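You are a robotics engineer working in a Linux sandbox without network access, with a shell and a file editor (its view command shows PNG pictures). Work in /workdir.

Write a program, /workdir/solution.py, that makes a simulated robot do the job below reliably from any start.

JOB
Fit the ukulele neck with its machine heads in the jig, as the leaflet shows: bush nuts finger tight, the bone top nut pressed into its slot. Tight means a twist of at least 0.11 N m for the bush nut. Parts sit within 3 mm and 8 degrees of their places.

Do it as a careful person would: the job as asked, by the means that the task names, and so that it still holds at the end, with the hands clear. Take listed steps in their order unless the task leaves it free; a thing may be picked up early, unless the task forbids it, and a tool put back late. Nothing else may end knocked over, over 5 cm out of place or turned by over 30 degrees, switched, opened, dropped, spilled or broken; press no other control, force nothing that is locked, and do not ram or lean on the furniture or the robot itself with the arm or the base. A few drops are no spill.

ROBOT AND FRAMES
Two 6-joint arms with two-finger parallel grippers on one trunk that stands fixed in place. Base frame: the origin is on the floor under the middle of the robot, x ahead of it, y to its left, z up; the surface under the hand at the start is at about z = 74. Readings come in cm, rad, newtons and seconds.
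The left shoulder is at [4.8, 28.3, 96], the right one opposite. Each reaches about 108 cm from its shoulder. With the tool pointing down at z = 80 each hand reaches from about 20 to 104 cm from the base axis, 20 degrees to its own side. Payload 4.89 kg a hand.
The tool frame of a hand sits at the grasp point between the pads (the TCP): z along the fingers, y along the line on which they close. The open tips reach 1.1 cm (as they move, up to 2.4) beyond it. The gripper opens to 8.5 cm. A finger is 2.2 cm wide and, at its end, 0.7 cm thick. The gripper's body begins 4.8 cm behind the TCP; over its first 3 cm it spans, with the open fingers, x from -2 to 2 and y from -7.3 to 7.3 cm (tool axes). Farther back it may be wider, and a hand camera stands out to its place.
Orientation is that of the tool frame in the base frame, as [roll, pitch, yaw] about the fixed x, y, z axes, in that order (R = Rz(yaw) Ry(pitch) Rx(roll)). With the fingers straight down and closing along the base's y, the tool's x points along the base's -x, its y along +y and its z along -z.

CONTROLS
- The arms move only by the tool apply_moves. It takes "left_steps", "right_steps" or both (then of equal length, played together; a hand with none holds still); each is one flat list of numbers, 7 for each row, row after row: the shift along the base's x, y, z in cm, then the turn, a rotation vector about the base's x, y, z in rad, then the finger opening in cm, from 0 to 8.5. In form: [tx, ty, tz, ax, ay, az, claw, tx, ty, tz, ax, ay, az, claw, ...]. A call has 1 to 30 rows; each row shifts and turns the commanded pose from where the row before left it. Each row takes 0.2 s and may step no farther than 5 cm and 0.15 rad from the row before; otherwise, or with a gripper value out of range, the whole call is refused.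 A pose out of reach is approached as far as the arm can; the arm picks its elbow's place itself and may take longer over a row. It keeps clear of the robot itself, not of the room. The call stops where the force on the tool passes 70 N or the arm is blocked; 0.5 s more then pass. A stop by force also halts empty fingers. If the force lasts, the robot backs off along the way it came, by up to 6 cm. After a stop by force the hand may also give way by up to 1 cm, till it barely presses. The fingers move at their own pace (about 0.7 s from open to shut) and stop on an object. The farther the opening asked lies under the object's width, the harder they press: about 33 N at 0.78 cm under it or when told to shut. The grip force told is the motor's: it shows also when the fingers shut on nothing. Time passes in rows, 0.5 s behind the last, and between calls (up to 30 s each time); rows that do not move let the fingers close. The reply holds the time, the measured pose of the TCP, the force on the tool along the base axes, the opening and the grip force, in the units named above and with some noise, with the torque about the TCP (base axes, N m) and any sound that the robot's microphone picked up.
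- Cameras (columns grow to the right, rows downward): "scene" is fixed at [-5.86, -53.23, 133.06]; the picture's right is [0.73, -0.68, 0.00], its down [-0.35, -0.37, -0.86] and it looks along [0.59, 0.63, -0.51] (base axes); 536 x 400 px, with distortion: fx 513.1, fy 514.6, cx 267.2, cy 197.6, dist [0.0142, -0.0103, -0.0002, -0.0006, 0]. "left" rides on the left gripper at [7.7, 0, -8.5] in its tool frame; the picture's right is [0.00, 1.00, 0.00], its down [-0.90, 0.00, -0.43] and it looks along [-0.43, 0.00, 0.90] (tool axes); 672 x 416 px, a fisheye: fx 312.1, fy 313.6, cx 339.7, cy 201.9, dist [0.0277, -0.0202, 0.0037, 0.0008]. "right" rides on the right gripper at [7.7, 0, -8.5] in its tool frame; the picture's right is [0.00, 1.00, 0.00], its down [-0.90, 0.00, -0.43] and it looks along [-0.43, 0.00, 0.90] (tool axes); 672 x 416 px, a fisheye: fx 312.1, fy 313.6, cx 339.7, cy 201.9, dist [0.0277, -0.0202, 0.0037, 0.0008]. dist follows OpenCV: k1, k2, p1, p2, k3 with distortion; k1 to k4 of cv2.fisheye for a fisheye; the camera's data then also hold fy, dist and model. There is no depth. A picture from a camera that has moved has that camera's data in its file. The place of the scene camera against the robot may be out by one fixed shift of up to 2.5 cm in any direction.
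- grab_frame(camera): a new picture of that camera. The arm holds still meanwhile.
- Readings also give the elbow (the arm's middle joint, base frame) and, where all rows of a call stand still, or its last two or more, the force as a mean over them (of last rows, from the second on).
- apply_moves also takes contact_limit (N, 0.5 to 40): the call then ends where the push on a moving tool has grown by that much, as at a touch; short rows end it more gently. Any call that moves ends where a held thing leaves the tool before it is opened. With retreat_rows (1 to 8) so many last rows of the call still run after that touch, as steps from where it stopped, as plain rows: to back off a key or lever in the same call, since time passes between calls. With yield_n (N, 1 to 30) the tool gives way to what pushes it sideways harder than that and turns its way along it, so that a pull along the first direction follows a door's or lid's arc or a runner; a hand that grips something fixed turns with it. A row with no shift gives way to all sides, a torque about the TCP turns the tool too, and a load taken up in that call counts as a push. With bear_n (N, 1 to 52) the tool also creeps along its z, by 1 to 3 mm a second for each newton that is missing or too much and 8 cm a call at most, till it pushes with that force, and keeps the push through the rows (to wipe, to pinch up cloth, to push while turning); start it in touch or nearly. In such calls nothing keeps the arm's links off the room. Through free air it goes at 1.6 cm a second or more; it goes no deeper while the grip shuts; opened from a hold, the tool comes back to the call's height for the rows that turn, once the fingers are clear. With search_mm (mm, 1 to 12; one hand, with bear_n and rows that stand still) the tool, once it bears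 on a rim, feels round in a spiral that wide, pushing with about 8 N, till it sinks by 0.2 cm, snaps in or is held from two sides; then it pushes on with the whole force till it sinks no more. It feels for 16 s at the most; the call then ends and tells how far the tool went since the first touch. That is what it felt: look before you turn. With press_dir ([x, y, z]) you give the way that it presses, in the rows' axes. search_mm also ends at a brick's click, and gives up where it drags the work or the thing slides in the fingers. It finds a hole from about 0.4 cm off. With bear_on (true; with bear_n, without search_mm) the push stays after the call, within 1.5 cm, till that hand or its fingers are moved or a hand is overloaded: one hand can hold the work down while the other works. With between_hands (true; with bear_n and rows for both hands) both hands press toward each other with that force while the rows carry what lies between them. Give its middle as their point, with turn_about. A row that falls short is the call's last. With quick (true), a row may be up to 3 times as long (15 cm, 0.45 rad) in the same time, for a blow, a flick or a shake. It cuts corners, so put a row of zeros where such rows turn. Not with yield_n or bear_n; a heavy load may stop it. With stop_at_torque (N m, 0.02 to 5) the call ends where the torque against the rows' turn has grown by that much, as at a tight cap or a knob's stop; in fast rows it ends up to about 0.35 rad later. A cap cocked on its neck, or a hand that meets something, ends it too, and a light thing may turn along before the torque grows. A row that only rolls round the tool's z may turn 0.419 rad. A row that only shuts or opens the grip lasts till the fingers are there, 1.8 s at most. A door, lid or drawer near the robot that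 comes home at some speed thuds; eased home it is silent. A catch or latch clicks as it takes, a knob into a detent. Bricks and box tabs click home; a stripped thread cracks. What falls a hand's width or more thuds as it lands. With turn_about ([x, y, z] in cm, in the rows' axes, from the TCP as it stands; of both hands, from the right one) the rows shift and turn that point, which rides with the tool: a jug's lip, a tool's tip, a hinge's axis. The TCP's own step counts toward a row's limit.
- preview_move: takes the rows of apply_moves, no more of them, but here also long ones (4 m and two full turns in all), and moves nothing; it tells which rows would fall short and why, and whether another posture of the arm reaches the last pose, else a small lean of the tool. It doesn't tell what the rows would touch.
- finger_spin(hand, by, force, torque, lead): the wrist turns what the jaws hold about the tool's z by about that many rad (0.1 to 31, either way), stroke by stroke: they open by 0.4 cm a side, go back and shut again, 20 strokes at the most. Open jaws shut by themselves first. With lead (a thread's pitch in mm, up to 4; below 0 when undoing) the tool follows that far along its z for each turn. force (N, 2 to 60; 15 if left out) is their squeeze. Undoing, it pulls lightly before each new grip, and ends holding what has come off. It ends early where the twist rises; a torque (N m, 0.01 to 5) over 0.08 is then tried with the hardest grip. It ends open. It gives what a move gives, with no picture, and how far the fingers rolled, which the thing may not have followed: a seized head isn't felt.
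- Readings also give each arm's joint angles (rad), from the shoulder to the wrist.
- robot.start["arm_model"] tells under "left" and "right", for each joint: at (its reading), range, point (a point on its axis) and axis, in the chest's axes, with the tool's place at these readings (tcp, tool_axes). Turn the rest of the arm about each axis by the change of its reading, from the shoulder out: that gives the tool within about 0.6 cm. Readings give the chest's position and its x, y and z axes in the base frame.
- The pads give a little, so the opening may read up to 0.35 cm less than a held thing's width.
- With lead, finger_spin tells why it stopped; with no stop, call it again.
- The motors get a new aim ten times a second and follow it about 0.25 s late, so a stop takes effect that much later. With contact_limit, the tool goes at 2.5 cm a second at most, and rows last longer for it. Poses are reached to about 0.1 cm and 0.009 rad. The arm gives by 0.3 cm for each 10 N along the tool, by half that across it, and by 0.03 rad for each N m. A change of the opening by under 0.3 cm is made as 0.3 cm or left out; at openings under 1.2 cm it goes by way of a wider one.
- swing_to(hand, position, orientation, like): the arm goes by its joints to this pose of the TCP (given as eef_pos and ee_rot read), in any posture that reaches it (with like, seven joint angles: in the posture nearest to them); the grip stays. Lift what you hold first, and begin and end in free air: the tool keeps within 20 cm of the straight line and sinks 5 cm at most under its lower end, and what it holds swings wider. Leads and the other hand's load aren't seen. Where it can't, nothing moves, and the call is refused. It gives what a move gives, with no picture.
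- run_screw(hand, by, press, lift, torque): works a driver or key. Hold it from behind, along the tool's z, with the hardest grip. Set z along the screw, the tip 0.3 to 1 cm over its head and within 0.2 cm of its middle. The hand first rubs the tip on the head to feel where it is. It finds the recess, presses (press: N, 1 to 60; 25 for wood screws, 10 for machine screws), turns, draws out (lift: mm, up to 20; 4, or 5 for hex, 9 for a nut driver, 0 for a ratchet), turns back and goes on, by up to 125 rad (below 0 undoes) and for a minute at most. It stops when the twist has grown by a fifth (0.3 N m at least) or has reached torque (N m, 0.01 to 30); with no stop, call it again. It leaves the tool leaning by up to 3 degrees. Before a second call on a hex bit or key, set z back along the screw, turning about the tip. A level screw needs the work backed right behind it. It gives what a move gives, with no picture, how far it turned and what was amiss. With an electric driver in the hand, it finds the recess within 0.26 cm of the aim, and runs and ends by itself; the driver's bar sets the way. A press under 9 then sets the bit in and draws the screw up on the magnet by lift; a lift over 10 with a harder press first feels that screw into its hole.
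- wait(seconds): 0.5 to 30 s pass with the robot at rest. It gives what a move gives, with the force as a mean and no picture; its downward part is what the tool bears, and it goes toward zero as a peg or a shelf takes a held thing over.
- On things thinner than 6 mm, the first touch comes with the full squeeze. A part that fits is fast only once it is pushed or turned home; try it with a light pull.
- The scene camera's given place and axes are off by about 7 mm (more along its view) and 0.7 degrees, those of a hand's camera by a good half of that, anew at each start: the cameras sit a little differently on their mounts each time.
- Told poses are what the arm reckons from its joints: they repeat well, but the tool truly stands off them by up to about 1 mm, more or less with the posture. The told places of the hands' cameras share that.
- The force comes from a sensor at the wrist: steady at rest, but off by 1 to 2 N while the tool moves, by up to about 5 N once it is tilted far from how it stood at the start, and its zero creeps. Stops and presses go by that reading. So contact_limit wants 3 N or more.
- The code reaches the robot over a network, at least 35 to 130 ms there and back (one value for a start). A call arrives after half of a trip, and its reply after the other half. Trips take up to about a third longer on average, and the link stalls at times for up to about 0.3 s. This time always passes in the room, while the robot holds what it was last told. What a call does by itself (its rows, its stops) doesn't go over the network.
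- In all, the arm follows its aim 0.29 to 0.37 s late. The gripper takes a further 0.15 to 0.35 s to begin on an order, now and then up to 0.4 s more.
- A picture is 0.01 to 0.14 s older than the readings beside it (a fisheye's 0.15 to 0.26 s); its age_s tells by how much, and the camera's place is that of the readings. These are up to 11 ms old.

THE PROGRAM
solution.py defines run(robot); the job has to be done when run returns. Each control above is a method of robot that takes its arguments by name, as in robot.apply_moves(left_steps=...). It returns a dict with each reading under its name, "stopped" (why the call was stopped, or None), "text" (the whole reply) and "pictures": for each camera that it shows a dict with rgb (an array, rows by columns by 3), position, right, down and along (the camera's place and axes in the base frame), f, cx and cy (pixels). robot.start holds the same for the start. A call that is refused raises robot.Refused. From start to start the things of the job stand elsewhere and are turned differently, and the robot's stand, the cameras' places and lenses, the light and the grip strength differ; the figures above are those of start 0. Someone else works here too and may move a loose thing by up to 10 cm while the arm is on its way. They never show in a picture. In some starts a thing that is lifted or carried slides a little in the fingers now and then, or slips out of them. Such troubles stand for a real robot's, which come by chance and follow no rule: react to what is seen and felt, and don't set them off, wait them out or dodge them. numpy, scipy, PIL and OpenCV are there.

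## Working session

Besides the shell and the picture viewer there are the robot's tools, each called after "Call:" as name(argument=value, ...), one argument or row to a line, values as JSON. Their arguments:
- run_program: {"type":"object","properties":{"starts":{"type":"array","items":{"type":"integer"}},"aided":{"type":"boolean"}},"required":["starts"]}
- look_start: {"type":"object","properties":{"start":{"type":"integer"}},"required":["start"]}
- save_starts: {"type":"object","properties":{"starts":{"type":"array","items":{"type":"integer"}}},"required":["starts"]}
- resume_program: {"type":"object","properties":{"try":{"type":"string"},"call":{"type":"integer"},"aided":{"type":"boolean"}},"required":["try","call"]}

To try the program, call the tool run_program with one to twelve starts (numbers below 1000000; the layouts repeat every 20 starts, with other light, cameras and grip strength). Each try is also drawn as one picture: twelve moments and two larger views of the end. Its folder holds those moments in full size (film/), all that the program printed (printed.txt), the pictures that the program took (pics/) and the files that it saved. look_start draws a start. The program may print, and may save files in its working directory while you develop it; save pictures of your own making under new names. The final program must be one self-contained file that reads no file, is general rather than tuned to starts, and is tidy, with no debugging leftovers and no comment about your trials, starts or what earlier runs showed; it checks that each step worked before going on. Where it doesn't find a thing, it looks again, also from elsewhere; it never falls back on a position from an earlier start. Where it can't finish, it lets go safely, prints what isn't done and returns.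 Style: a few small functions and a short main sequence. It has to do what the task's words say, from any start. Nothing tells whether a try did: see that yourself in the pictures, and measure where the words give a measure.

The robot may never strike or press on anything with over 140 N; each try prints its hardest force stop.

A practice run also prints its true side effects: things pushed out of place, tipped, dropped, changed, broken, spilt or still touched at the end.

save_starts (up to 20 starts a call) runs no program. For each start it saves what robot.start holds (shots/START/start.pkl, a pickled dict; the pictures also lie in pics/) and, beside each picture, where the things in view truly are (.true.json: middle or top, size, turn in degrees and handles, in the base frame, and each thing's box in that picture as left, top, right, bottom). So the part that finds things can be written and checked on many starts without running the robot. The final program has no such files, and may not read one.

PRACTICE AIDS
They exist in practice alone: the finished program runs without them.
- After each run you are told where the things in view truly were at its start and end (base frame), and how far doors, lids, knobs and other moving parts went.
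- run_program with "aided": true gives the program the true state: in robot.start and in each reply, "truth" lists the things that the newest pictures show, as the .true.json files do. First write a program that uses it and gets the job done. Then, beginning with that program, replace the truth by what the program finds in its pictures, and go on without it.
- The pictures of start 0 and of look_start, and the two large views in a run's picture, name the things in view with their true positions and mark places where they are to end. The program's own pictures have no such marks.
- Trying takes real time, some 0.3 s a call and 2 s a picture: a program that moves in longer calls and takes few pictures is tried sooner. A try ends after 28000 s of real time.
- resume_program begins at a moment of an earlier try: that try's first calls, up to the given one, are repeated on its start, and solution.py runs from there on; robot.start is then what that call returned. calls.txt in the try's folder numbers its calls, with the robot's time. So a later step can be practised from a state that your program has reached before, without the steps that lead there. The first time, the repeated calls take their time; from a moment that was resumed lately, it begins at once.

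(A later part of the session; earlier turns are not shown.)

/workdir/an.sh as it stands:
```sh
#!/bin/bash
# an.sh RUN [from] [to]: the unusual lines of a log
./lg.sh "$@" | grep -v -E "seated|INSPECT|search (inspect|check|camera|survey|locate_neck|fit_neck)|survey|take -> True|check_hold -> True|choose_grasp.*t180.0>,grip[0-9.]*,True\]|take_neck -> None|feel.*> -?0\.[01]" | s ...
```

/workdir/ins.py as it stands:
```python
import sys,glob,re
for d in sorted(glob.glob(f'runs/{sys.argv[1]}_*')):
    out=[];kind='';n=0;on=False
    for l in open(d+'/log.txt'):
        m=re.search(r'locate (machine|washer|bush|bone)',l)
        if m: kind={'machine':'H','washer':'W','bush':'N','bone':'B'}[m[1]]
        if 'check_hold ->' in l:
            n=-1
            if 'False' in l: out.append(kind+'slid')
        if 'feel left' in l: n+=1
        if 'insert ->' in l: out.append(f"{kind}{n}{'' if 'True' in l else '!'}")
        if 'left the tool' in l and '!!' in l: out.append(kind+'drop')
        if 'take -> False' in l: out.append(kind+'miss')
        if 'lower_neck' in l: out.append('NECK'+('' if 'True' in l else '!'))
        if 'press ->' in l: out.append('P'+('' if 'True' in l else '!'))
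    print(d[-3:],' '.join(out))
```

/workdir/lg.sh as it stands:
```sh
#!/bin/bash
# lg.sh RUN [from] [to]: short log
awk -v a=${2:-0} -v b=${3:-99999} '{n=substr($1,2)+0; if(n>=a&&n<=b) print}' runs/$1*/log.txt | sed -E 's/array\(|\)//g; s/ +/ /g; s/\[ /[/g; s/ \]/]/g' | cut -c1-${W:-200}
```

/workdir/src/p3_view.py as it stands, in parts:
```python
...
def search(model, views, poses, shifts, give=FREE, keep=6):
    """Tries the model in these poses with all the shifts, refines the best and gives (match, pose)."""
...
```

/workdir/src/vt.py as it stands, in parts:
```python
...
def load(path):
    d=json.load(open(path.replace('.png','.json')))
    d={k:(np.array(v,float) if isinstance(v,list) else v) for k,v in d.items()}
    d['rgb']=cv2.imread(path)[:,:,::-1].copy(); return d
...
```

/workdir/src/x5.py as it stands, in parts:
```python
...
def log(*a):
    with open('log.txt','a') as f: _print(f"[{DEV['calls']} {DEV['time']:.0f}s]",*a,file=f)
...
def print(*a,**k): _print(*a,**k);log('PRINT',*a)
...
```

Call:
run_program(
  starts=[250,251,252,253,254,255,256,257,258,259],
)

```text
start 250: the program ran to its end; ended at 1934 s after 814 calls; force stops 0; side effects: none; picture: runs/055_start250/film.png
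truly, at the start (base frame, cm): ukulele neck middle [40.4, -9.4, 76.7], turned -87.0 degrees; machine head middle [38.8, 18.6, 76.3], turned -139.0 degrees; bush washer middle [53.9, -8.6, 75.7], turned -87.0 degrees; machine head middle [52.4, 15.3, 76.3], turned -113.0 degrees; bush washer middle [54.1, -12.8, 75.7], turned -87.0 degrees; machine head middle [52.5, 24.9, 76.3], turned -156.0 degrees; bush washer middle [54.3, -17.0, 75.7], turned -87.0 degrees; machine head middle [50.7, 5.6, 76.3], turned 172.0 degrees; bush washer middle [54.5, -21.1, 75.7], turned -87.0 degrees; bush nut middle [57.1, 0.2, 74.4], turned -153.0 degrees; bush nut middle [56.4, 8.8, 74.4], turned -132.0 degrees; bush nut middle [52.6, -2.6, 74.4], turned 12.0 degrees; bush nut middle [50.0, -13.0, 75.2], turned -119.0 degrees; bone top nut middle [47.7, -6.4, 74.5], turned -179.0 degrees; address label middle [58.8, 34.0, 81.5], turned -90.0 degrees; label feeder middle [63.1, 34.0, 77.7], turned -90.0 degrees
truly, at the end (base frame, cm): ukulele neck middle [64.0, -5.2, 77.5], turned -90.0 degrees; machine head middle [67.5, 12.0, 77.5], turned -92.0 degrees; bush washer middle [66.1, 7.0, 77.8], turned -118.0 degrees; machine head middle [60.5, 7.2, 77.5], turned 88.0 degrees; bush washer middle [66.1, 12.2, 77.8], turned 54.0 degrees; machine head middle [60.5, 12.4, 77.5], turned 89.0 degrees; bush washer middle [61.9, 7.0, 77.8], turned -121.0 degrees; machine head middle [67.5, 6.8, 77.5], turned -92.0 degrees; bush washer middle [61.9, 12.2, 77.8], turned -122.0 degrees; bush nut middle [66.1, 12.2, 78.3], turned 41.0 degrees; bush nut middle [61.9, 12.2, 78.3], turned -28.0 degrees; bush nut middle [61.9, 7.0, 78.3], turned 162.0 degrees; bush nut middle [66.1, 7.0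, 78.3], turned 103.0 degrees; bone top nut middle [64.0, 3.3, 78.6], turned 90.0 degrees; new board middle [52.5, -50.0, 75.2], turned -90.0 degrees; blue mailer right outer wall middle [48.2, 50.2, 74.1], turned to -0.0 degrees (shut 90.0, open 0.0)
truly, parts that move: blue mailer right outer wall turns from 90 (shut) to 0 (open) degrees: -0 at the start, -0 to -0 on the way, -0 at the end; blue mailer right wall top turns from 90 (shut) to 0 (open) degrees: -0 at the start, -0 to -0 on the way, -0 at the end; blue mailer right inner wall turns from 90 (shut) to 0 (open) degrees: -0 at the start, -0 to -0 on the way, -0 at the end
Done: machine heads into the jig
Done: neck onto the posts
Done: washers onto the posts
Trying again: a bush nut isn't where it was last seen
Done: bush nuts onto the posts
Done: bush nuts tight
Done: bone nut into its slot

start 251: the program ran to its end; ended at 1853 s after 766 calls; force stops 0; side effects: none; picture: runs/055_start251/film.png
truly, at the start (base frame, cm): ukulele neck middle [42.5, -29.2, 76.8], turned -111.0 degrees; machine head middle [49.4, 18.6, 76.3], turned -89.0 degrees; bush washer middle [52.3, -13.4, 75.7], turned -94.0 degrees; machine head middle [49.5, 4.1, 76.3], turned -112.0 degrees; bush washer middle [52.0, -17.6, 75.7], turned -94.0 degrees; machine head middle [56.7, 7.0, 76.3], turned 3.0 degrees; bush washer middle [51.7, -21.8, 75.7], turned -94.0 degrees; machine head middle [50.5, -2.0, 76.3], turned -95.0 degrees; bush washer middle [51.5, -26.0, 75.7], turned -94.0 degrees; bush nut middle [61.1, 16.7, 74.4], turned 51.0 degrees; bush nut middle [56.3, 17.0, 74.4], turned -130.0 degrees; bush nut middle [56.9, -20.2, 74.4], turned 151.0 degrees; bush nut middle [57.2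, -3.6, 74.4], turned -152.0 degrees; bone top nut middle [49.3, -30.7, 75.3], turned -4.0 degrees; address label middle [58.8, 29.0, 81.5], turned -90.0 degrees; label feeder middle [63.1, 29.0, 77.7], turned -90.0 degrees
truly, at the end (base frame, cm): ukulele neck middle [64.0, -10.2, 77.5], turned -90.0 degrees; machine head middle [60.5, 7.4, 77.5], turned 89.0 degrees; bush washer middle [61.9, 7.2, 77.8], turned 58.0 degrees; machine head middle [67.5, 1.8, 77.5], turned -92.0 degrees; bush washer middle [66.1, 7.2, 77.8], turned -120.0 degrees; machine head middle [67.5, 7.0, 77.5], turned -92.0 degrees; bush washer middle [66.1, 2.0, 77.8], turned -119.0 degrees; machine head middle [60.5, 2.2, 77.5], turned 88.0 degrees; bush washer middle [61.9, 2.0, 77.8], turned -120.0 degrees; bush nut middle [66.1, 2.0, 78.3], turned 39.0 degrees; bush nut middle [61.9, 7.2, 78.3], turned 101.0 degrees; bush nut middle [61.9, 2.0, 78.3], turned -80.0 degrees; bush nut middle [66.1, 7.2, 78.3], turned -19.0 degrees; bone top nut middle [64.0, -1.7, 78.6], turned -90.0 degrees; blue mailer right outer wall middle [48.2, 45.3, 74.1], turned to -0.0 degrees (shut 90.0, open 0.0); blue mailer right front ear middle [40.3, 46.3, 74.1], turned to -0.0 degrees (shut 90.0, open 0.0)
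truly, parts that move: blue mailer right outer wall turns from 90 (shut) to 0 (open) degrees: -0 at the start, -0 to -0 on the way, -0 at the end; blue mailer right front ear turns from 90 (shut) to 0 (open) degrees: -0 at the start, -0 to -0 on the way, -0 at the end; blue mailer right wall top turns from 90 (shut) to 0 (open) degrees: -0 at the start, -0 to -0 on the way, -0 at the end; blue mailer right inner wall turns from 90 (shut) to 0 (open) degrees: -0 at the start, -0 to -0 on the way, -0 at the end; blue mailer right lid wing turns from 90 (shut) to 0 (open) degrees: 0 at the start, 0 to 0 on the way, 0 at the end; blue mailer tuck flap turns from 90 (shut) to 0 (open) degrees: -0 at the start, -0 to -0 on the way, -0 at the end
Trying again: a machine head isn't where it was last seen
Done: machine heads into the jig
Done: neck onto the posts
Trying again: stopped in row 1 (left hand): the held thing left the tool; the commanded pose is now the measured one
Done: washers onto the posts
Done: bush nuts onto the posts
Done: bush nuts tight
Done: bone nut into its slot

start 252: the program ran to its end; ended at 3066 s after 1441 calls; force stops 0; side effects: none; picture: runs/055_start252/film.png
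truly, at the start (base frame, cm): ukulele neck middle [59.9, -7.2, 76.8], turned -160.0 degrees; machine head middle [63.3, 33.9, 76.3], turned -117.0 degrees; bush washer middle [58.3, 2.5, 75.7], turned -90.0 degrees; machine head middle [59.6, 18.5, 76.3], turned 157.0 degrees; bush washer middle [58.3, -1.7, 75.7], turned -90.0 degrees; machine head middle [48.4, 29.6, 76.3], turned 52.0 degrees; bush washer middle [58.3, -5.9, 75.7], turned -90.0 degrees; machine head middle [57.0, 11.6, 76.3], turned -71.0 degrees; bush washer middle [58.3, -10.1, 75.7], turned -90.0 degrees; bush nut middle [54.5, 2.5, 75.2], turned -90.0 degrees; bush nut middle [59.6, 6.3, 74.4], turned 7.0 degrees; bush nut middle [61.7, -6.3, 74.4], turned 63.0 degrees; bush nut middle [52.1, -17.1, 74.8], turned 45.0 degrees; bone top nut middle [61.7, -17.7, 74.3], turned 18.0 degrees; address label middle [63.8, 44.0, 81.5], turned -90.0 degrees; label feeder middle [68.1, 44.0, 77.7], turned -90.0 degrees
truly, at the end (base frame, cm): ukulele neck middle [69.1, 4.8, 77.5], turned -90.0 degrees; machine head middle [72.5, 22.0, 77.5], turned -92.0 degrees; bush washer middle [71.1, 22.2, 77.8], turned -120.0 degrees; machine head middle [65.5, 17.2, 77.5], turned 88.0 degrees; bush washer middle [71.1, 17.0, 77.8], turned 85.0 degrees; machine head middle [72.5, 16.8, 77.5], turned -92.0 degrees; bush washer middle [66.9, 17.0, 77.8], turned 61.0 degrees; machine head middle [65.5, 22.4, 77.5], turned 89.0 degrees; bush washer middle [66.9, 22.2, 77.8], turned -122.0 degrees; bush nut middle [71.1, 22.2, 78.3], turned -132.0 degrees; bush nut middle [66.9, 17.0, 78.3], turned -138.0 degrees; bush nut middle [71.1, 17.0, 78.3], turned 13.0 degrees; bush nut middle [66.9, 22.2, 78.3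], turned 167.0 degrees; bone top nut middle [57.5, 13.6, 74.3], turned -118.0 degrees; phaser pedal middle [60.0, -56.0, 78.3], turned -90.0 degrees; blue mailer right inner wall middle [53.2, 53.9, 74.1], turned to -0.0 degrees (shut 90.0, open 0.0)
truly, parts that move: blue mailer right inner wall turns from 90 (shut) to 0 (open) degrees: -0 at the start, -0 to -0 on the way, -0 at the end
Trying again: a machine head isn't where it was last seen
Done: machine heads into the jig
Done: neck onto the posts
Done: washers onto the posts
Done: bush nuts onto the posts
Done: bush nuts tight
Not done: bone nut into its slot

start 253: the program ran to its end; ended at 2035 s after 815 calls; force stops 0; side effects: none; picture: runs/055_start253/film.png
truly, at the start (base frame, cm): ukulele neck middle [48.9, 1.4, 76.7], turned -86.0 degrees; machine head middle [66.5, 32.5, 76.3], turned 151.0 degrees; bush washer middle [63.3, 2.5, 75.7], turned -90.0 degrees; machine head middle [59.0, 17.6, 76.3], turned -12.0 degrees; bush washer middle [63.3, -1.7, 75.7], turned -90.0 degrees; machine head middle [49.0, 28.1, 76.3], turned 141.0 degrees; bush washer middle [63.3, -5.9, 75.7], turned -90.0 degrees; machine head middle [60.5, 11.2, 76.3], turned -89.0 degrees; bush washer middle [63.3, -10.1, 75.7], turned -90.0 degrees; bush nut middle [59.5, 6.6, 74.4], turned 112.0 degrees; bush nut middle [66.8, 10.3, 74.4], turned -94.0 degrees; bush nut middle [67.2, -18.0, 74.4], turned 57.0 degrees; bush nut middle [60.2, -18.9, 74.8], turned 12.0 degrees; bone top nut middle [65.6, -14.4, 75.2], turned -87.0 degrees; new board middle [62.5, -40.0, 75.2], turned -90.0 degrees; fittings board middle [61.5, -6.5, 74.8], turned -90.0 degrees
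truly, at the end (base frame, cm): ukulele neck middle [74.0, 4.8, 77.5], turned -90.0 degrees; machine head middle [70.5, 17.2, 77.5], turned 88.0 degrees; bush washer middle [76.1, 22.2, 77.8], turned -118.0 degrees; machine head middle [77.6, 16.8, 77.5], turned -91.0 degrees; bush washer middle [71.9, 22.2, 77.8], turned -124.0 degrees; machine head middle [70.5, 22.4, 77.5], turned 88.0 degrees; bush washer middle [76.1, 17.0, 77.8], turned -119.0 degrees; machine head middle [77.5, 22.0, 77.5], turned -92.0 degrees; bush washer middle [71.9, 17.0, 77.8], turned -120.0 degrees; bush nut middle [71.9, 17.0, 78.3], turned -20.0 degrees; bush nut middle [76.1, 17.0, 78.3], turned 41.0 degrees; bush nut middle [71.9, 22.2, 78.3], turned 36.0 degrees; bush nut middle [76.1, 22.2, 78.3], turned 36.0 degrees; bone top nut middle [74.0, 13.3, 78.6], turned -90.0 degrees; blue mailer right front ear middle [50.3, 61.3, 74.1], turned to -0.0 degrees (shut 90.0, open 0.0); blue mailer right inner wall middle [58.2, 53.9, 74.1], turned to -0.0 degrees (shut 90.0, open 0.0)
truly, parts that move: blue mailer right front ear turns from 90 (shut) to 0 (open) degrees: -0 at the start, -0 to -0 on the way, -0 at the end; blue mailer right inner wall turns from 90 (shut) to 0 (open) degrees: -0 at the start, -0 to -0 on the way, -0 at the end
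Done: machine heads into the jig
Done: neck onto the posts
Done: washers onto the posts
Done: bush nuts onto the posts
Done: bush nuts tight
Done: bone nut into its slot

start 254: the program ran to its end; ended at 1765 s after 748 calls; force stops 0; side effects: none; picture: runs/055_start254/film.png
truly, at the start (base frame, cm): ukulele neck middle [55.0, -20.4, 76.5], turned -92.0 degrees; machine head middle [63.8, 21.7, 76.3], turned -53.0 degrees; bush washer middle [63.3, -2.5, 75.7], turned -90.0 degrees; machine head middle [61.2, 12.2, 76.3], turned -176.0 degrees; bush washer middle [63.3, -6.7, 75.7], turned -90.0 degrees; machine head middle [51.0, 30.3, 76.3], turned 47.0 degrees; bush washer middle [63.3, -10.9, 75.7], turned -90.0 degrees; machine head middle [62.9, 4.0, 76.3], turned -179.0 degrees; bush washer middle [63.3, -15.1, 75.7], turned -90.0 degrees; bush nut middle [45.3, 3.3, 74.4], turned -91.0 degrees; bush nut middle [45.0, -5.6, 74.4], turned 143.0 degrees; bush nut middle [67.4, 5.8, 74.4], turned -59.0 degrees; bush nut middle [56.4, -24.4, 74.5], turned -73.0 degrees; bone top nut middle [65.7, -24.1, 75.0], turned -150.0 degrees; neck stand middle [51.0, -1.8, 74.8], turned -90.0 degrees; new board middle [62.5, -45.0, 75.2], turned -90.0 degrees
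truly, at the end (base frame, cm): ukulele neck middle [74.1, -0.2, 77.5], turned -90.0 degrees; machine head middle [77.5, 11.8, 77.5], turned -92.0 degrees; bush washer middle [71.9, 17.2, 77.8], turned -135.0 degrees; machine head middle [70.5, 12.2, 77.5], turned 88.0 degrees; bush washer middle [71.9, 12.0, 77.8], turned -126.0 degrees; machine head middle [70.5, 17.4, 77.5], turned 88.0 degrees; bush washer middle [76.1, 12.0, 77.8], turned -120.0 degrees; machine head middle [77.5, 17.0, 77.5], turned -92.0 degrees; bush washer middle [76.1, 17.2, 77.8], turned -137.0 degrees; bush nut middle [76.1, 12.0, 78.3], turned -140.0 degrees; bush nut middle [71.9, 12.0, 78.3], turned 101.0 degrees; bush nut middle [71.9, 17.2, 78.3], turned 71.0 degrees; bush nut middle [76.1, 17.2, 78.3], turned 160.0 degrees; bone top nut middle [74.0, 8.3, 78.6], turned 91.0 degrees; blue mailer right inner wall middle [58.2, 48.9, 74.1], turned to -0.0 degrees (shut 90.0, open 0.0); blue mailer right outer wall middle [58.2, 55.2, 74.1], turned to -0.0 degrees (shut 90.0, open 0.0)
truly, parts that move: blue mailer right front ear turns from 90 (shut) to 0 (open) degrees: -0 at the start, -0 to -0 on the way, -0 at the end; blue mailer right inner wall turns from 90 (shut) to 0 (open) degrees: -0 at the start, -0 to -0 on the way, -0 at the end; blue mailer right outer wall turns from 90 (shut) to 0 (open) degrees: -0 at the start, -0 to -0 on the way, -0 at the end
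Done: machine heads into the jig
Done: neck onto the posts
Done: washers onto the posts
Done: bush nuts onto the posts
Done: bush nuts tight
Done: bone nut into its slot

start 255: the program ran to its end; ended at 2364 s after 1024 calls; force stops 0; side effects: none; picture: runs/055_start255/film.png
truly, at the start (base frame, cm): ukulele neck middle [49.9, -8.2, 76.8], turned 97.0 degrees; machine head middle [51.7, 29.9, 76.3], turned -65.0 degrees; bush washer middle [63.3, 7.5, 75.7], turned -90.0 degrees; machine head middle [63.8, 43.4, 76.3], turned -15.0 degrees; bush washer middle [63.3, 3.3, 75.7], turned -90.0 degrees; machine head middle [60.3, 26.4, 76.3], turned 115.0 degrees; bush washer middle [63.3, -0.9, 75.7], turned -90.0 degrees; machine head middle [60.2, 15.0, 76.3], turned -104.0 degrees; bush washer middle [63.3, -5.1, 75.7], turned -90.0 degrees; bush nut middle [64.8, -8.9, 75.2], turned 135.0 degrees; bush nut middle [55.8, -15.9, 74.4], turned 110.0 degrees; bush nut middle [67.4, -5.2, 74.4], turned 56.0 degrees; bush nut middle [56.9, -10.7, 74.4], turned 165.0 degrees; bone top nut middle [64.2, -15.1, 74.5], turned -5.0 degrees; fittings board middle [61.5, -1.5, 74.8], turned -90.0 degrees; new board middle [62.5, -35.0, 75.2], turned -90.0 degrees
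truly, at the end (base frame, cm): ukulele neck middle [74.1, 9.8, 77.5], turned -90.0 degrees; machine head middle [70.5, 27.4, 77.5], turned 89.0 degrees; bush washer middle [71.9, 22.0, 77.8], turned -120.0 degrees; machine head middle [77.5, 21.8, 77.5], turned -92.0 degrees; bush washer middle [76.1, 22.0, 77.8], turned -121.0 degrees; machine head middle [70.5, 22.2, 77.5], turned 88.0 degrees; bush washer middle [76.1, 27.2, 77.8], turned -92.0 degrees; machine head middle [77.5, 27.0, 77.5], turned -92.0 degrees; bush washer middle [71.9, 27.2, 77.8], turned -90.0 degrees; bush nut middle [76.1, 22.0, 78.3], turned -77.0 degrees; bush nut middle [71.9, 27.2, 78.3], turned 71.0 degrees; bush nut middle [76.1, 27.2, 78.3], turned -53.0 degrees; bush nut middle [71.9, 22.0, 78.3], turned -51.0 degrees; bone top nut middle [74.1, 18.3, 78.6], turned -90.0 degrees; phaser pedal middle [65.0, -51.0, 78.3], turned -90.0 degrees; address label middle [68.8, 49.0, 81.5], turned -90.0 degrees
truly, parts that move: blue mailer right inner wall turns from 90 (shut) to 0 (open) degrees: -0 at the start, -0 to -0 on the way, -0 at the end
Done: machine heads into the jig
Done: neck onto the posts
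Trying again: a washer isn't where it was last seen
Trying again: a washer isn't where it was last seen
Done: washers onto the posts
Trying again: a bush nut isn't where it was last seen
Trying again: stopped in row 5 (left hand): the held thing left the tool; the commanded pose is now the measured one
Done: bush nuts onto the posts
Done: bush nuts tight
Done: bone nut into its slot

start 256: the program ran to its end; ended at 1741 s after 672 calls; force stops 0; side effects: none; picture: runs/055_start256/film.png
truly, at the start (base frame, cm): ukulele neck middle [41.0, -0.2, 76.7], turned -90.0 degrees; machine head middle [54.8, 8.7, 76.3], turned -108.0 degrees; bush washer middle [53.3, -2.5, 75.7], turned -90.0 degrees; machine head middle [39.2, 28.3, 76.3], turned 157.0 degrees; bush washer middle [53.3, -6.7, 75.7], turned -90.0 degrees; machine head middle [50.5, 15.3, 76.3], turned 46.0 degrees; bush washer middle [53.3, -10.9, 75.7], turned -90.0 degrees; machine head middle [56.9, 19.8, 76.3], turned -175.0 degrees; bush washer middle [53.3, -15.1, 75.7], turned -90.0 degrees; bush nut middle [57.2, -21.6, 74.4], turned 87.0 degrees; bush nut middle [54.6, 29.0, 74.4], turned -14.0 degrees; bush nut middle [53.1, 3.9, 74.4], turned 141.0 degrees; bush nut middle [34.9, -7.8, 74.4], turned -69.0 degrees; bone top nut middle [48.7, -19.1, 75.3], turned 123.0 degrees; back plate middle [62.0, -43.0, 74.8], turned -90.0 degrees; new board middle [52.5, -45.0, 75.2], turned -90.0 degrees
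truly, at the end (base frame, cm): ukulele neck middle [64.0, -0.2, 77.5], turned -90.0 degrees; machine head middle [67.5, 17.0, 77.5], turned -92.0 degrees; bush washer middle [61.9, 12.0, 77.8], turned -121.0 degrees; machine head middle [67.5, 11.8, 77.5], turned -92.0 degrees; bush washer middle [61.9, 17.2, 77.8], turned -124.0 degrees; machine head middle [60.5, 17.4, 77.5], turned 88.0 degrees; bush washer middle [66.1, 12.0, 77.8], turned -120.0 degrees; machine head middle [60.5, 12.2, 77.5], turned 88.0 degrees; bush washer middle [66.1, 17.2, 77.8], turned -118.0 degrees; bush nut middle [66.1, 12.0, 78.3], turned -128.0 degrees; bush nut middle [61.9, 17.2, 78.3], turned -78.0 degrees; bush nut middle [61.9, 12.0, 78.3], turned -18.0 degrees; bush nut middle [66.1, 17.2, 78.3], turned -140.0 degrees; bone top nut middle [64.0, 8.3, 78.6], turned -90.0 degrees; blue mailer right inner wall middle [48.2, 48.9, 74.1], turned to -0.0 degrees (shut 90.0, open 0.0); phaser pedal middle [55.0, -61.0, 78.3], turned -90.0 degrees
truly, parts that move: blue mailer right inner wall turns from 90 (shut) to 0 (open) degrees: -0 at the start, -0 to -0 on the way, -0 at the end; blue mailer right wall top turns from 90 (shut) to 0 (open) degrees: -0 at the start, -0 to -0 on the way, -0 at the end
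Done: machine heads into the jig
Done: neck onto the posts
Done: washers onto the posts
Done: bush nuts onto the posts
Done: bush nuts tight
Done: bone nut into its slot

start 257: the program ran to its end; ended at 1851 s after 799 calls; force stops 0; side effects: none; picture: runs/055_start257/film.png
truly, at the start (base frame, cm): ukulele neck middle [54.3, -4.9, 76.8], turned 170.0 degrees; machine head middle [48.7, 12.8, 76.3], turned -105.0 degrees; bush washer middle [53.3, -2.5, 75.8], turned -90.0 degrees; machine head middle [41.9, 30.1, 76.3], turned -72.0 degrees; bush washer middle [53.3, -6.7, 75.7], turned -90.0 degrees; machine head middle [50.5, 18.8, 76.3], turned 55.0 degrees; bush washer middle [53.3, -10.9, 75.7], turned -90.0 degrees; machine head middle [51.6, 7.1, 76.3], turned -84.0 degrees; bush washer middle [53.3, -15.1, 75.7], turned -90.0 degrees; bush nut middle [56.7, -21.4, 74.4], turned 45.0 degrees; bush nut middle [57.2, -0.5, 74.4], turned 135.0 degrees; bush nut middle [57.4, -14.6, 74.4], turned -116.0 degrees; bush nut middle [41.0, -22.1, 74.4], turned 24.0 degrees; bone top nut middle [50.7, -24.6, 74.3], turned 117.0 degrees; address label middle [58.8, 39.0, 81.5], turned -90.0 degrees; label feeder middle [63.1, 39.0, 77.7], turned -90.0 degrees
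truly, at the end (base frame, cm): ukulele neck middle [64.0, -0.2, 77.5], turned -90.0 degrees; machine head middle [60.5, 17.4, 77.5], turned 89.0 degrees; bush washer middle [61.9, 17.2, 77.8], turned -128.0 degrees; machine head middle [67.5, 11.8, 77.5], turned -92.0 degrees; bush washer middle [66.1, 12.0, 77.8], turned -121.0 degrees; machine head middle [60.5, 12.2, 77.5], turned 88.0 degrees; bush washer middle [66.1, 17.2, 77.8], turned -121.0 degrees; machine head middle [67.5, 17.0, 77.5], turned -92.0 degrees; bush washer middle [61.9, 12.0, 77.8], turned -124.0 degrees; bush nut middle [66.1, 17.2, 78.3], turned -179.0 degrees; bush nut middle [66.1, 12.0, 78.3], turned -106.0 degrees; bush nut middle [61.9, 12.0, 78.3], turned 36.0 degrees; bush nut middle [61.9, 17.2, 78.3], turned -79.0 degrees; bone top nut middle [64.0, 8.3, 78.6], turned -90.0 degrees; blue mailer right inner wall middle [48.2, 48.9, 74.1], turned to -0.0 degrees (shut 90.0, open 0.0); blue mailer right wall top middle [48.2, 52.0, 74.1], turned to -0.0 degrees (shut 90.0, open 0.0)
truly, parts that move: blue mailer right inner wall turns from 90 (shut) to 0 (open) degrees: -0 at the start, -0 to -0 on the way, -0 at the end; blue mailer right wall top turns from 90 (shut) to 0 (open) degrees: -0 at the start, -0 to -0 on the way, -0 at the end
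Done: machine heads into the jig
Done: neck onto the posts
Done: washers onto the posts
Done: bush nuts onto the posts
Done: bush nuts tight
Done: bone nut into its slot

start 258: the program ran to its end; ended at 2381 s after 1116 calls; force stops 0; side effects: none; picture: runs/055_start258/film.png
truly, at the start (base frame, cm): ukulele neck middle [51.7, -1.4, 76.7], turned -92.0 degrees; machine head middle [60.1, 19.8, 76.3], turned -159.0 degrees; bush washer middle [63.3, -2.5, 75.7], turned -90.0 degrees; machine head middle [60.8, 30.2, 76.3], turned 136.0 degrees; bush washer middle [63.3, -6.7, 75.7], turned -90.0 degrees; machine head middle [71.6, 28.6, 76.3], turned -7.0 degrees; bush washer middle [63.3, -10.9, 75.7], turned -90.0 degrees; machine head middle [61.8, 10.0, 76.3], turned -99.0 degrees; bush washer middle [63.3, -15.1, 75.7], turned -90.0 degrees; bush nut middle [62.9, 4.1, 74.4], turned -108.0 degrees; bush nut middle [44.8, -3.6, 74.4], turned -119.0 degrees; bush nut middle [58.3, -16.6, 75.2], turned 15.0 degrees; bush nut middle [67.1, -22.4, 74.4], turned -152.0 degrees; bone top nut middle [52.5, -24.4, 74.5], turned 94.0 degrees; new board middle [62.5, -45.0, 75.2], turned -90.0 degrees; back plate middle [72.0, -43.0, 74.8], turned -90.0 degrees
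truly, at the end (base frame, cm): ukulele neck middle [74.0, -0.2, 77.5], turned -90.0 degrees; machine head middle [70.5, 12.2, 77.5], turned 88.0 degrees; bush washer middle [76.1, 17.3, 77.8], turned -122.0 degrees; machine head middle [77.5, 17.0, 77.5], turned -92.0 degrees; bush washer middle [71.9, 17.2, 77.8], turned -124.0 degrees; machine head middle [77.5, 11.8, 77.5], turned -92.0 degrees; bush washer middle [71.9, 12.0, 77.8], turned -125.0 degrees; machine head middle [70.5, 17.4, 77.5], turned 89.0 degrees; bush washer middle [76.1, 12.1, 77.8], turned -120.0 degrees; bush nut middle [76.1, 17.2, 78.3], turned 106.0 degrees; bush nut middle [71.9, 17.2, 78.3], turned 161.0 degrees; bush nut middle [76.1, 12.0, 78.3], turned 159.0 degrees; bush nut middle [71.9, 12.0, 78.3], turned -21.0 degrees; bone top nut middle [74.0, 8.3, 78.6], turned -89.0 degrees; blue mailer right front ear middle [50.3, 56.3, 74.1], turned to -0.0 degrees (shut 90.0, open 0.0); blue mailer right inner wall middle [58.2, 48.9, 74.1], turned to -0.0 degrees (shut 90.0, open 0.0)
truly, parts that move: blue mailer right front ear turns from 90 (shut) to 0 (open) degrees: -0 at the start, -0 to -0 on the way, -0 at the end; blue mailer right inner wall turns from 90 (shut) to 0 (open) degrees: -0 at the start, -0 to -0 on the way, -0 at the end
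Trying again: stopped in row 5 (left hand): the held thing left the tool; the commanded pose is now the measured one
Done: machine heads into the jig
Done: neck onto the posts
Done: washers onto the posts
Done: bush nuts onto the posts
Done: bush nuts tight
Done: bone nut into its slot

start 259: the program ran to its end; ended at 2076 s after 898 calls; force stops 0; side effects: none; picture: runs/055_start259/film.png
truly, at the start (base frame, cm): ukulele neck middle [46.5, -1.3, 76.7], turned -91.0 degrees; machine head middle [49.9, 27.7, 76.3], turned -2.0 degrees; bush washer middle [58.3, -7.5, 75.7], turned -90.0 degrees; machine head middle [61.9, 23.2, 76.3], turned 21.0 degrees; bush washer middle [58.3, -11.7, 75.7], turned -90.0 degrees; machine head middle [54.7, 19.1, 76.3], turned 11.0 degrees; bush washer middle [58.3, -15.9, 75.7], turned -90.0 degrees; machine head middle [54.9, 5.4, 76.3], turned -26.0 degrees; bush washer middle [58.3, -20.1, 75.7], turned -90.0 degrees; bush nut middle [38.2, 5.1, 74.4], turned -118.0 degrees; bush nut middle [62.4, -4.0, 74.4], turned 79.0 degrees; bush nut middle [60.1, 0.3, 74.4], turned -131.0 degrees; bush nut middle [59.2, -26.7, 75.2], turned -155.0 degrees; bone top nut middle [53.8, -8.0, 75.3], turned 117.0 degrees; address label middle [63.8, 34.0, 81.5], turned -90.0 degrees; fittings board middle [56.5, -16.5, 74.8], turned -90.0 degrees
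truly, at the end (base frame, cm): ukulele neck middle [69.0, -5.2, 77.5], turned -90.0 degrees; machine head middle [72.5, 6.8, 77.5], turned -92.0 degrees; bush washer middle [71.1, 7.0, 77.8], turned -119.0 degrees; machine head middle [72.5, 12.0, 77.5], turned -92.0 degrees; bush washer middle [71.1, 12.2, 77.8], turned -120.0 degrees; machine head middle [65.5, 12.4, 77.5], turned 88.0 degrees; bush washer middle [66.9, 7.0, 77.8], turned -120.0 degrees; machine head middle [65.5, 7.2, 77.5], turned 88.0 degrees; bush washer middle [66.9, 12.2, 77.8], turned -120.0 degrees; bush nut middle [71.1, 7.0, 78.3], turned -138.0 degrees; bush nut middle [66.9, 12.2, 78.3], turned 39.0 degrees; bush nut middle [66.9, 7.0, 78.3], turned -138.0 degrees; bush nut middle [71.1, 12.2, 78.3], turned -138.0 degrees; bone top nut middle [69.0, 3.3, 78.6], turned -90.0 degrees; blue mailer right front ear middle [45.3, 51.3, 74.1], turned to -0.0 degrees (shut 90.0, open 0.0); blue mailer right outer wall middle [53.2, 50.2, 74.1], turned to -0.0 degrees (shut 90.0, open 0.0)
truly, parts that move: blue mailer right front ear turns from 90 (shut) to 0 (open) degrees: -0 at the start, -0 to -0 on the way, -0 at the end; blue mailer right outer wall turns from 90 (shut) to 0 (open) degrees: -0 at the start, -0 to -0 on the way, -0 at the end; blue mailer right inner wall turns from 90 (shut) to 0 (open) degrees: -0 at the start, -0 to -0 on the way, -0 at the end; blue mailer right wall top turns from 90 (shut) to 0 (open) degrees: -0 at the start, -0 to -0 on the way, -0 at the end
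Done: machine heads into the jig
Done: neck onto the posts
Done: washers onto the posts
Done: bush nuts onto the posts
Done: bush nuts tight
Done: bone nut into its slot
```

```bash
cd /workdir; python3 ins.py 055; n=$(grep "Done: bush nuts tight" runs/055_start252/log.txt | sed -E 's/\[([0-9]+).*/\1/'); echo $n; W=200 ./an.sh 055_start252 $n | grep -v weigh | head -70
```

```text
250 H4 H4 H1 H4 NECK W1 W1 W1 W3 Nmiss N1 N1 N1 N1 B1 P
251 H1 H1 H3 H2 NECK W1 W1 W3 Wdrop W1 N1 N1 N1 N1 B1 P
252 H1 H8 H4 H1 NECK W1 W1 W1 W1 N1 N1 N1 N1
253 H1 H1 H4 H1 NECK W2 W1 W1 W1 Nmiss N1 N1 N1 N1 B1 P
254 H1 H1 H3 H4 NECK W1 W1 W1 W1 N1 N1 N1 N1 B1 P
255 H1 H1 H1 H11! H1 NECK W1 W1 W1 W1 Nslid N1 N1 N1 Nmiss Ndrop N1 B1 P
256 H1 H1 H1 H1 NECK W1 W1 W1 W1 N1 N1 N1 N1 B1 P
257 H1 H1 H1 H1 NECK W4 W3 W3 W1 N1 N1 N1 N1 B1 P
258 H1 H11! H1 H11! Hdrop H1 H3 NECK W1 W1 W1 W1 N1 N1 N1 N1 B2 P
259 H11! H4 H4 H1 H2 NECK W1 W3 W1 W1 N1 N1 N1 N1 B1 P
746
[746] PRINT Done: bush nuts tight
[752] locate bone nut -> [0.73,<[61.67 -17.71 74.3] y15.5 t81.7>]
[752] choose_grasp -> [<[62.51 -17.49 76.44] y14.7 t173.1>,<[-0.6 0. 2.23] y-0.0 t105.2>,grip3.55,False]
[760] free_spot left 1.22 -> <[58. 14.5 74.] y62.1 t110.1>
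[764] feel left -4. -> 2.17
[767] set_down left bone nut -> None
[780] locate bone nut -> [0.70,<[57.38 13.46 74.26] y55.5 t89.5>]
[780] choose_grasp -> [<[57.22 13.11 76.56] y-114.9 t165.7>,<[0.2 -0. 2.32] y180.0 t104.8>,grip3.55,False]
[788] free_spot left 1.22 -> <[58. 14.5 74.] y62.1 t110.1>
[793] feel left -4. -> 2.17
[796] set_down left bone nut -> None
[809] locate bone nut -> [0.71,<[57.6 13.62 74.27] y-131.3 t92.1>]
[809] choose_grasp -> [<[57.23 13.17 76.55] y-129.2 t165.7>,<[0. 0. 2.35] y-180.0 t102.2>,grip3.55,False]
[819] free_spot left 1.22 -> <[58. 14.5 74.] y62.1 t110.1>
[824] feel left -4. -> 2.16
[827] set_down left bone nut -> None
[840] locate bone nut -> [0.68,<[56.98 13.69 74.24] y68.8 t86.7>]
[840] choose_grasp -> [<[56.75 13.06 76.42] y-110.2 t173.1>,<[-0.4 0. 2.25] y180.0 t100.2>,grip3.55,False]
[848] free_spot left 1.22 -> <[58. 14.5 74.] y62.1 t110.1>
[853] feel left -4. -> 2.25
[856] set_down left bone nut -> None
[869] locate bone nut -> [0.69,<[57.57 13.78 74.21] y-114.5 t90.8>]
[869] choose_grasp -> [<[57.37 13.46 76.51] y-123.5 t165.7>,<[0.2 0. 2.32] y180.0 t103.6>,grip3.55,False]
[881] free_spot left 1.22 -> <[58. 14.5 74.] y62.1 t110.1>
[886] feel left -4. -> 2.13
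[889] set_down left bone nut -> None
[902] locate bone nut -> [0.71,<[57.79 13.97 74.27] y110.2 t89.6>]
[902] choose_grasp -> [<[57.99 14.29 76.57] y61.6 t165.7>,<[0.2 0. 2.33] y-0.0 t104.7>,grip3.55,False]
[910] free_spot left 1.22 -> <[58. 14.5 74.] y62.1 t110.1>
[914] feel left -4. -> 2.14
[917] set_down left bone nut -> None
[930] locate bone nut -> [0.74,<[58.15 14.37 74.23] y-145.4 t90.3>]
[930] choose_grasp -> [<[58.37 14.69 76.53] y56.7 t165.7>,<[0.2 0. 2.32] y-0.0 t104.0>,grip3.55,False]
[938] free_spot left 1.22 -> <[58. 14.5 74.] y62.1 t110.1>
[942] feel left -4. -> 2.25
[945] set_down left bone nut -> None
[958] locate bone nut -> [0.71,<[57.5 13.49 74.24] y55.2 t87.9>]
[958] choose_grasp -> [<[57.21 12.88 76.43] y-116.7 t173.1>,<[-0.4 0. 2.26] y180.0 t98.9>,grip3.55,False]
[966] free_spot left 1.22 -> <[58. 14.5 74.] y62.1 t110.1>
[971] feel left -4. -> 2.19
[974] set_down left bone nut -> None
[987] locate bone nut -> [0.72,<[57.59 13.7 74.24] y53.2 t89.5>]
[987] choose_grasp -> [<[57.41 13.36 76.54] y-118.1 t165.7>,<[0.2 -0. 2.32] y-180.0 t104.9>,grip3.55,False]
[995] free_spot left 1.22 -> <[58. 14.5 74.] y62.1 t110.1>
[1000] feel left -4. -> 2.24
[1003] set_down left bone nut -> None
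[1016] locate bone nut -> [0.68,<[57.3 13.61 74.26] y74.6 t86.5>]
[1016] choose_grasp -> [<[57.11 12.97 76.44] y-106.4 t173.1>,<[-0.4 0. 2.25] y180.0 t100.3>,grip3.55,False]
[1025] free_spot left 1.22 -> <[58. 14.5 74.] y62.1 t110.1>
[1030] feel left -4. -> 2.27
[1033] set_down left bone nut -> None
[1046] locate bone nut -> [0.72,<[57.21 13.01 74.25] y54.5 t86.8>]
[1046] choose_grasp -> [<[56.9 12.41 76.44] y-118.4 t173.1>,<[-0.4 0. 2.25] y180.0 t100.1>,grip3.55,False]
[1054] free_spot left 1.22 -> <[58. 14.5 74.] y62.1 t110.1>
[1059] feel left -4. -> 2.21
[1062] set_down left bone nut -> None
[1075] locate bone nut -> [0.70,<[57.53 13.63 74.26] y-81.9 t90.3>]
[1075] choose_grasp -> [<[57.34 13.3 76.56] y-120.7 t165.7>,<[0.2 -0. 2.32] y-180.0 t104.0>,grip3.55,False]
[1085] free_spot left 1.22 -> <[58. 14.5 74.] y62.1 t110.1>
[1090] feel left -4. -> 2.13
[1093] set_down left bone nut -> None
[1106] locate bone nut -> [0.76,<[57.61 13.13 74.32] y-100.5 t90.6>]
[1106] choose_grasp -> [<[57.4 12.81 76.61] y-125.0 t165.7>,<[0.2 0. 2.32] y-180.0 t103.8>,grip3.55,False]
[1115] free_spot left 1.22 -> <[58. 14.5 74.] y62.1 t110.1>
[1120] feel left -4. -> 2.11
[1123] set_down left bone nut -> None
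[1136] locate bone nut -> [0.68,<[58.28 15.09 74.28] y-3.6 t90.0>]
[1136] choose_grasp -> [<[58.44 15.44 76.58] y65.2 t165.7>,<[0.2 0. 2.32] y-0.0 t104.3>,grip3.55,False]
[1144] free_spot left 1.22 -> <[58. 14.5 74.] y62.1 t110.1>
[1148] feel left -4. -> 2.15
```

```bash
cd /workdir; cat > bones.py <<'EOF'
import glob,re,sys
for f in sorted(glob.glob('runs/0[3-9]*/log.txt')):
    L=open(f).read().splitlines();n=0
    for i,l in enumerate(L):
        m=re.search(r'free_spot (\w+) ([-0-9.]+)',l)
        if m and float(m[2])>.5:
            held=[x for x in L[:i] if 'choose_grasp' in x][-1];held=re.findall(r'<[^>]*>',held)[1]
            after=L[i:i+40];fe=next((x for x in after if 'feel' in x),'').split('->')[-1]
            sd=next((x for x in after if 'set_down' in x),'');kind=re.search(r'set_down \w+ (.*) ->',sd)
            loc=next((x for x in after if ' locate ' in x),'');t=re.findall(r'\[([0-9.]+),<.* t([0-9.]+)>',loc)
            n+=1
            if n<5: print(f[5:17],m[1],m[2],kind and kind[1],re.sub(' +',' ',held),'feel',fe,t)
EOF
python3 bones.py
```

```text
(no output)
```

```bash
cd /workdir; sed -i 's/free_spot (\\w+) (\[-0-9.\]+)/free_spot +(\\w+) ([-0-9.]+)/' bones.py; python3 bones.py
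```

```text
037_start46/ left 1.20 None <[0. 0. 3.73] y-0.0 t180.0> feel  0.06 [('0.65', '0.0')]
037_start52/ left 1.20 None <[-0. -0. 3.73] y-15.0 t180.0> feel  0.03 [('0.64', '0.0')]
037_start54/ left 1.20 None <[-0. 0. 3.73] y-0.0 t180.0> feel  0.02 [('0.61', '0.0')]
037_start62/ left 1.20 None <[ 0. -0. 3.73] y-0.0 t180.0> feel  0.00 [('0.67', '0.0')]
037_start62/ left 1.22 None <[-0.6 0. 2.13] y-90.0 t97.4> feel  1.35 [('0.78', '0.0')]
043_start161 left 1.19 None <[-2.32 -0. 3.01] y90.0 t112.0> feel  1.73 [('0.62', '0.0')]
043_start161 left 1.22 None <[-2.45 0. 2.76] y180.0 t102.0> feel  0.00 [('0.44', '87.8')]
043_start161 left 1.22 None <[-2.4 0. 2.77] y-136.9 t106.7> feel  1.71 [('0.61', '0.0')]
043_start172 left 1.17 None <[-2.3 0. 3.02] y90.0 t113.2> feel  1.57 [('0.65', '0.0')]
043_start172 left 1.10 None <[-2.23 -0. 3.04] y-180.0 t117.0> feel  1.68 [('0.67', '0.0')]
043_start172 left 1.22 None <[-0.6 0. 2.22] y-0.0 t105.6> feel  2.25 [('0.79', '0.0')]
043_start173 left 1.22 None <[-2.47 0. 2.55] y-90.0 t98.5> feel  1.47 [('0.63', '0.0')]
043_start174 left 1.22 None <[-2.45 0. 2.71] y90.0 t101.2> feel  -0.04 [('0.52', '91.1')]
043_start174 left 1.22 None <[-2.43 -0. 2.38] y90.0 t103.3> feel  1.71 [('0.63', '0.0')]
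048_start180 left 1.12 None <[-0.4 0. 2.35] y90.0 t116.1> feel  1.11 [('0.82', '0.0')]
048_start189 left 1.22 None <[-2.45 0. 2.69] y90.0 t101.0> feel  1.57 [('0.61', '0.0')]
048_start189 left 1.22 None <[-0.8 0. 2.26] y0.0 t88.7> feel  3.99 []
048_start189 left 1.22 None <[-0.8 0. 2.26] y0.0 t88.7> feel  3.99 []
048_start197 left 1.22 None <[-0.4 0. 2.1] y180.0 t90.4> feel  1.41 [('0.68', '89.0')]
048_start197 left 1.22 None <[ 0.2 -0. 2.32] y-0.0 t105.3> feel  1.36 [('0.71', '92.2')]
048_start197 left 1.22 None <[ 0. -0. 2.35] y180.0 t102.2> feel  1.44 [('0.70', '91.8')]
048_start197 left 1.22 None <[0. 0. 2.36] y-180.0 t102.5> feel  1.34 [('0.68', '87.4')]
050_start202 left 0.60 None <[-1.17 -0. 2.32] y145.0 t145.6> feel  1.27 [('0.67', '0.0')]
050_start202 left 1.08 None <[-1.17 0. 2.35] y-162.0 t145.6> feel  0.25 [('0.72', '0.0')]
050_start202 left 1.22 None <[-0.2 -0. 2.19] y90.8 t94.6> feel  1.42 [('0.69', '0.0')]
050_start208 left 0.60 None <[-1.17 0. 2.32] y35.0 t145.6> feel  1.27 [('0.75', '0.0')]
050_start215 left 0.60 None <[-1.17 0. 2.32] y115.5 t145.6> feel  1.36 [('0.80', '0.0')]
050_start219 left 1.22 None <[-2.44 -0. 2.75] y86.6 t102.7> feel  1.74 [('0.62', '0.0')]
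051_start46/ left 0.60 None <[-0.6 0. 2.33] y180.0 t145.6> feel  1.43 [('0.77', '0.0')]
051_start46/ left 0.60 None <[-0.6 0. 2.33] y-0.0 t145.6> feel  1.40 [('0.78', '0.0')]
051_start46/ left 0.60 None <[-0.6 0. 2.33] y-0.0 t145.6> feel  1.31 [('0.75', '0.0')]
051_start46/ left 0.60 None <[-0.6 0. 2.08] y-180.0 t145.6> feel  2.15 [('0.80', '0.0')]
052_start224 right 0.60 None <[0.2 0. 2.74] y90.0 t145.6> feel  -0.01 [('0.73', '0.0')]
052_start224 right 0.60 None <[0.2 0. 2.74] y90.0 t145.6> feel  1.36 [('0.72', '0.0')]
052_start227 right 1.22 None <[-0.8 0. 2.13] y-90.0 t94.5> feel  1.44 [('0.68', '0.0')]
052_start232 left 1.22 None <[-0.6 -0. 2.25] y-0.0 t102.9> feel  2.33 [('0.71', '90.3')]
052_start232 left 1.22 None <[0.2 0. 2.32] y180.0 t104.0> feel  2.16 [('0.70', '89.8')]
052_start232 left 1.22 None <[0.2 0. 2.32] y-0.0 t104.5> feel  2.14 [('0.72', '93.1')]
052_start232 left 1.22 None <[0. 0. 2.34] y180.0 t101.2> feel  2.14 [('0.73', '90.3')]
052_start233 right 0.60 None <[-0.6 0. 2.33] y180.0 t145.6> feel  1.44 [('0.78', '0.0')]
052_start234 left 1.12 None <[-2.25 -0. 3.05] y90.0 t116.1> feel  1.53 [('0.62', '0.0')]
055_start252 left 1.22 None <[-0.6 0. 2.23] y-0.0 t105.2> feel  2.17 [('0.70', '89.5')]
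055_start252 left 1.22 None <[ 0.2 -0. 2.32] y180.0 t104.8> feel  2.17 [('0.71', '92.1')]
055_start252 left 1.22 None <[0. 0. 2.35] y-180.0 t102.2> feel  2.16 [('0.68', '86.7')]
055_start252 left 1.22 None <[-0.4 0. 2.25] y180.0 t100.2> feel  2.25 [('0.69', '90.8')]
055_start253 right 0.60 None <[-0.6 0. 2.33] y-55.3 t145.6> feel  1.41 [('0.79', '0.0')]
055_start257 left 1.22 None <[-0.4 0. 2.28] y-180.0 t96.9> feel  1.34 [('0.76', '0.0')]
055_start258 left 1.22 None <[-2.46 0. 2.68] y90.0 t100.6> feel  1.55 [('0.62', '0.0')]
```

```bash
cd /workdir; python3 - <<'EOF'
import json,glob
fs=glob.glob('shots/12/**/*.true.json',recursive=True);seen={}
for f in fs:
    d=json.load(open(f));d=d if isinstance(d,list) else d.get('things',d)
    for t in d:
        c=t.get('centre') or t.get('middle') or t.get('top')
        seen[(t['name'],tuple(c))]=t
for (n,c),t in seen.items():
    if 35<c[0]<75 and -25<c[1]<30: print(n,c,t.get('size'),t.get('yaw'))
EOF
ls runs/055_start252/film; W=200 ./lg.sh 055_start252 780 800; sed -n 786,797p runs/055_start252/calls.txt
```

```text
ukulele neck (59.9, -7.2, 76.8) [41.6, 7.0, 2.3] -160.0
bush washer (58.3, 2.5, 75.7) [1.8, 1.8, 0.2] -90.0
machine head (59.6, 18.5, 76.3) [2.6, 5.1, 4.6] 157.0
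bush washer (58.3, -1.7, 75.7) [1.8, 1.8, 0.2] -90.0
machine head (48.4, 29.6, 76.3) [2.6, 5.1, 4.6] 52.0
bush washer (58.3, -5.9, 75.7) [1.8, 1.8, 0.2] -90.0
machine head (57.0, 11.6, 76.3) [2.6, 5.1, 4.6] -71.0
bush washer (58.3, -10.1, 75.7) [1.8, 1.8, 0.2] -90.0
bush nut (54.5, 2.5, 75.2) [1.6, 1.8, 0.9] -90.0
bush nut (59.6, 6.3, 74.4) [1.6, 1.8, 0.9] 7.0
bush nut (61.7, -6.3, 74.4) [1.6, 1.8, 0.9] 63.0
bush nut (52.1, -17.1, 74.8) [1.6, 1.8, 0.9] 45.0
bone top nut (61.7, -17.7, 74.3) [0.6, 3.6, 1.1] 18.0
00_0s.png
01_89s.png
02_148s.png
03_266s.png
04_408s.png
05_624s.png
06_1003s.png
07_1290s.png
08_1645s.png
09_2033s.png
10_2500s.png
11_3066s.png
[780 1836s] locate bone nut [#776,#778,#780] [58.01, 14.43, 74.4] [270] 2.60 -> [0.70,<[57.38 13.46 74.26] y55.5 t89.5>]
[780 1836s] choose_grasp -> [<[57.22 13.11 76.56] y-114.9 t165.7>,<[0.2 -0. 2.32] y180.0 t104.8>,grip3.55,False]
[782 1844s] feel left [-0.02, -0.02, -5.04] 0.50 -> 0.00
[784 1847s] weigh -0.1 -0.03 0.68
[785 1850s] feel left [0.26, 0.56, -2.42] 0.25 -> -0.05
[786 1851s] take -> True
[788 1854s] weigh 0.3 0.28 -0.03
[788 1854s] free_spot left 1.22 -> <[58. 14.5 74.] y62.1 t110.1>
[793 1869s] feel left [-0., -0., -4.] 0.20 -> 2.17
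[796 1874s] set_down left bone nut -> None
786 1851.2 s apply_moves
787 1852.1 s apply_moves
788 1853.5 s apply_moves
789 1856.1 s apply_moves
790 1862.8 s apply_moves
791 1864.5 s apply_moves
792 1866.3 s apply_moves
793 1869.4 s apply_moves
794 1870.9 s apply_moves
795 1872.5 s apply_moves
796 1874.0 s apply_moves
797 1875.4 s apply_moves
```

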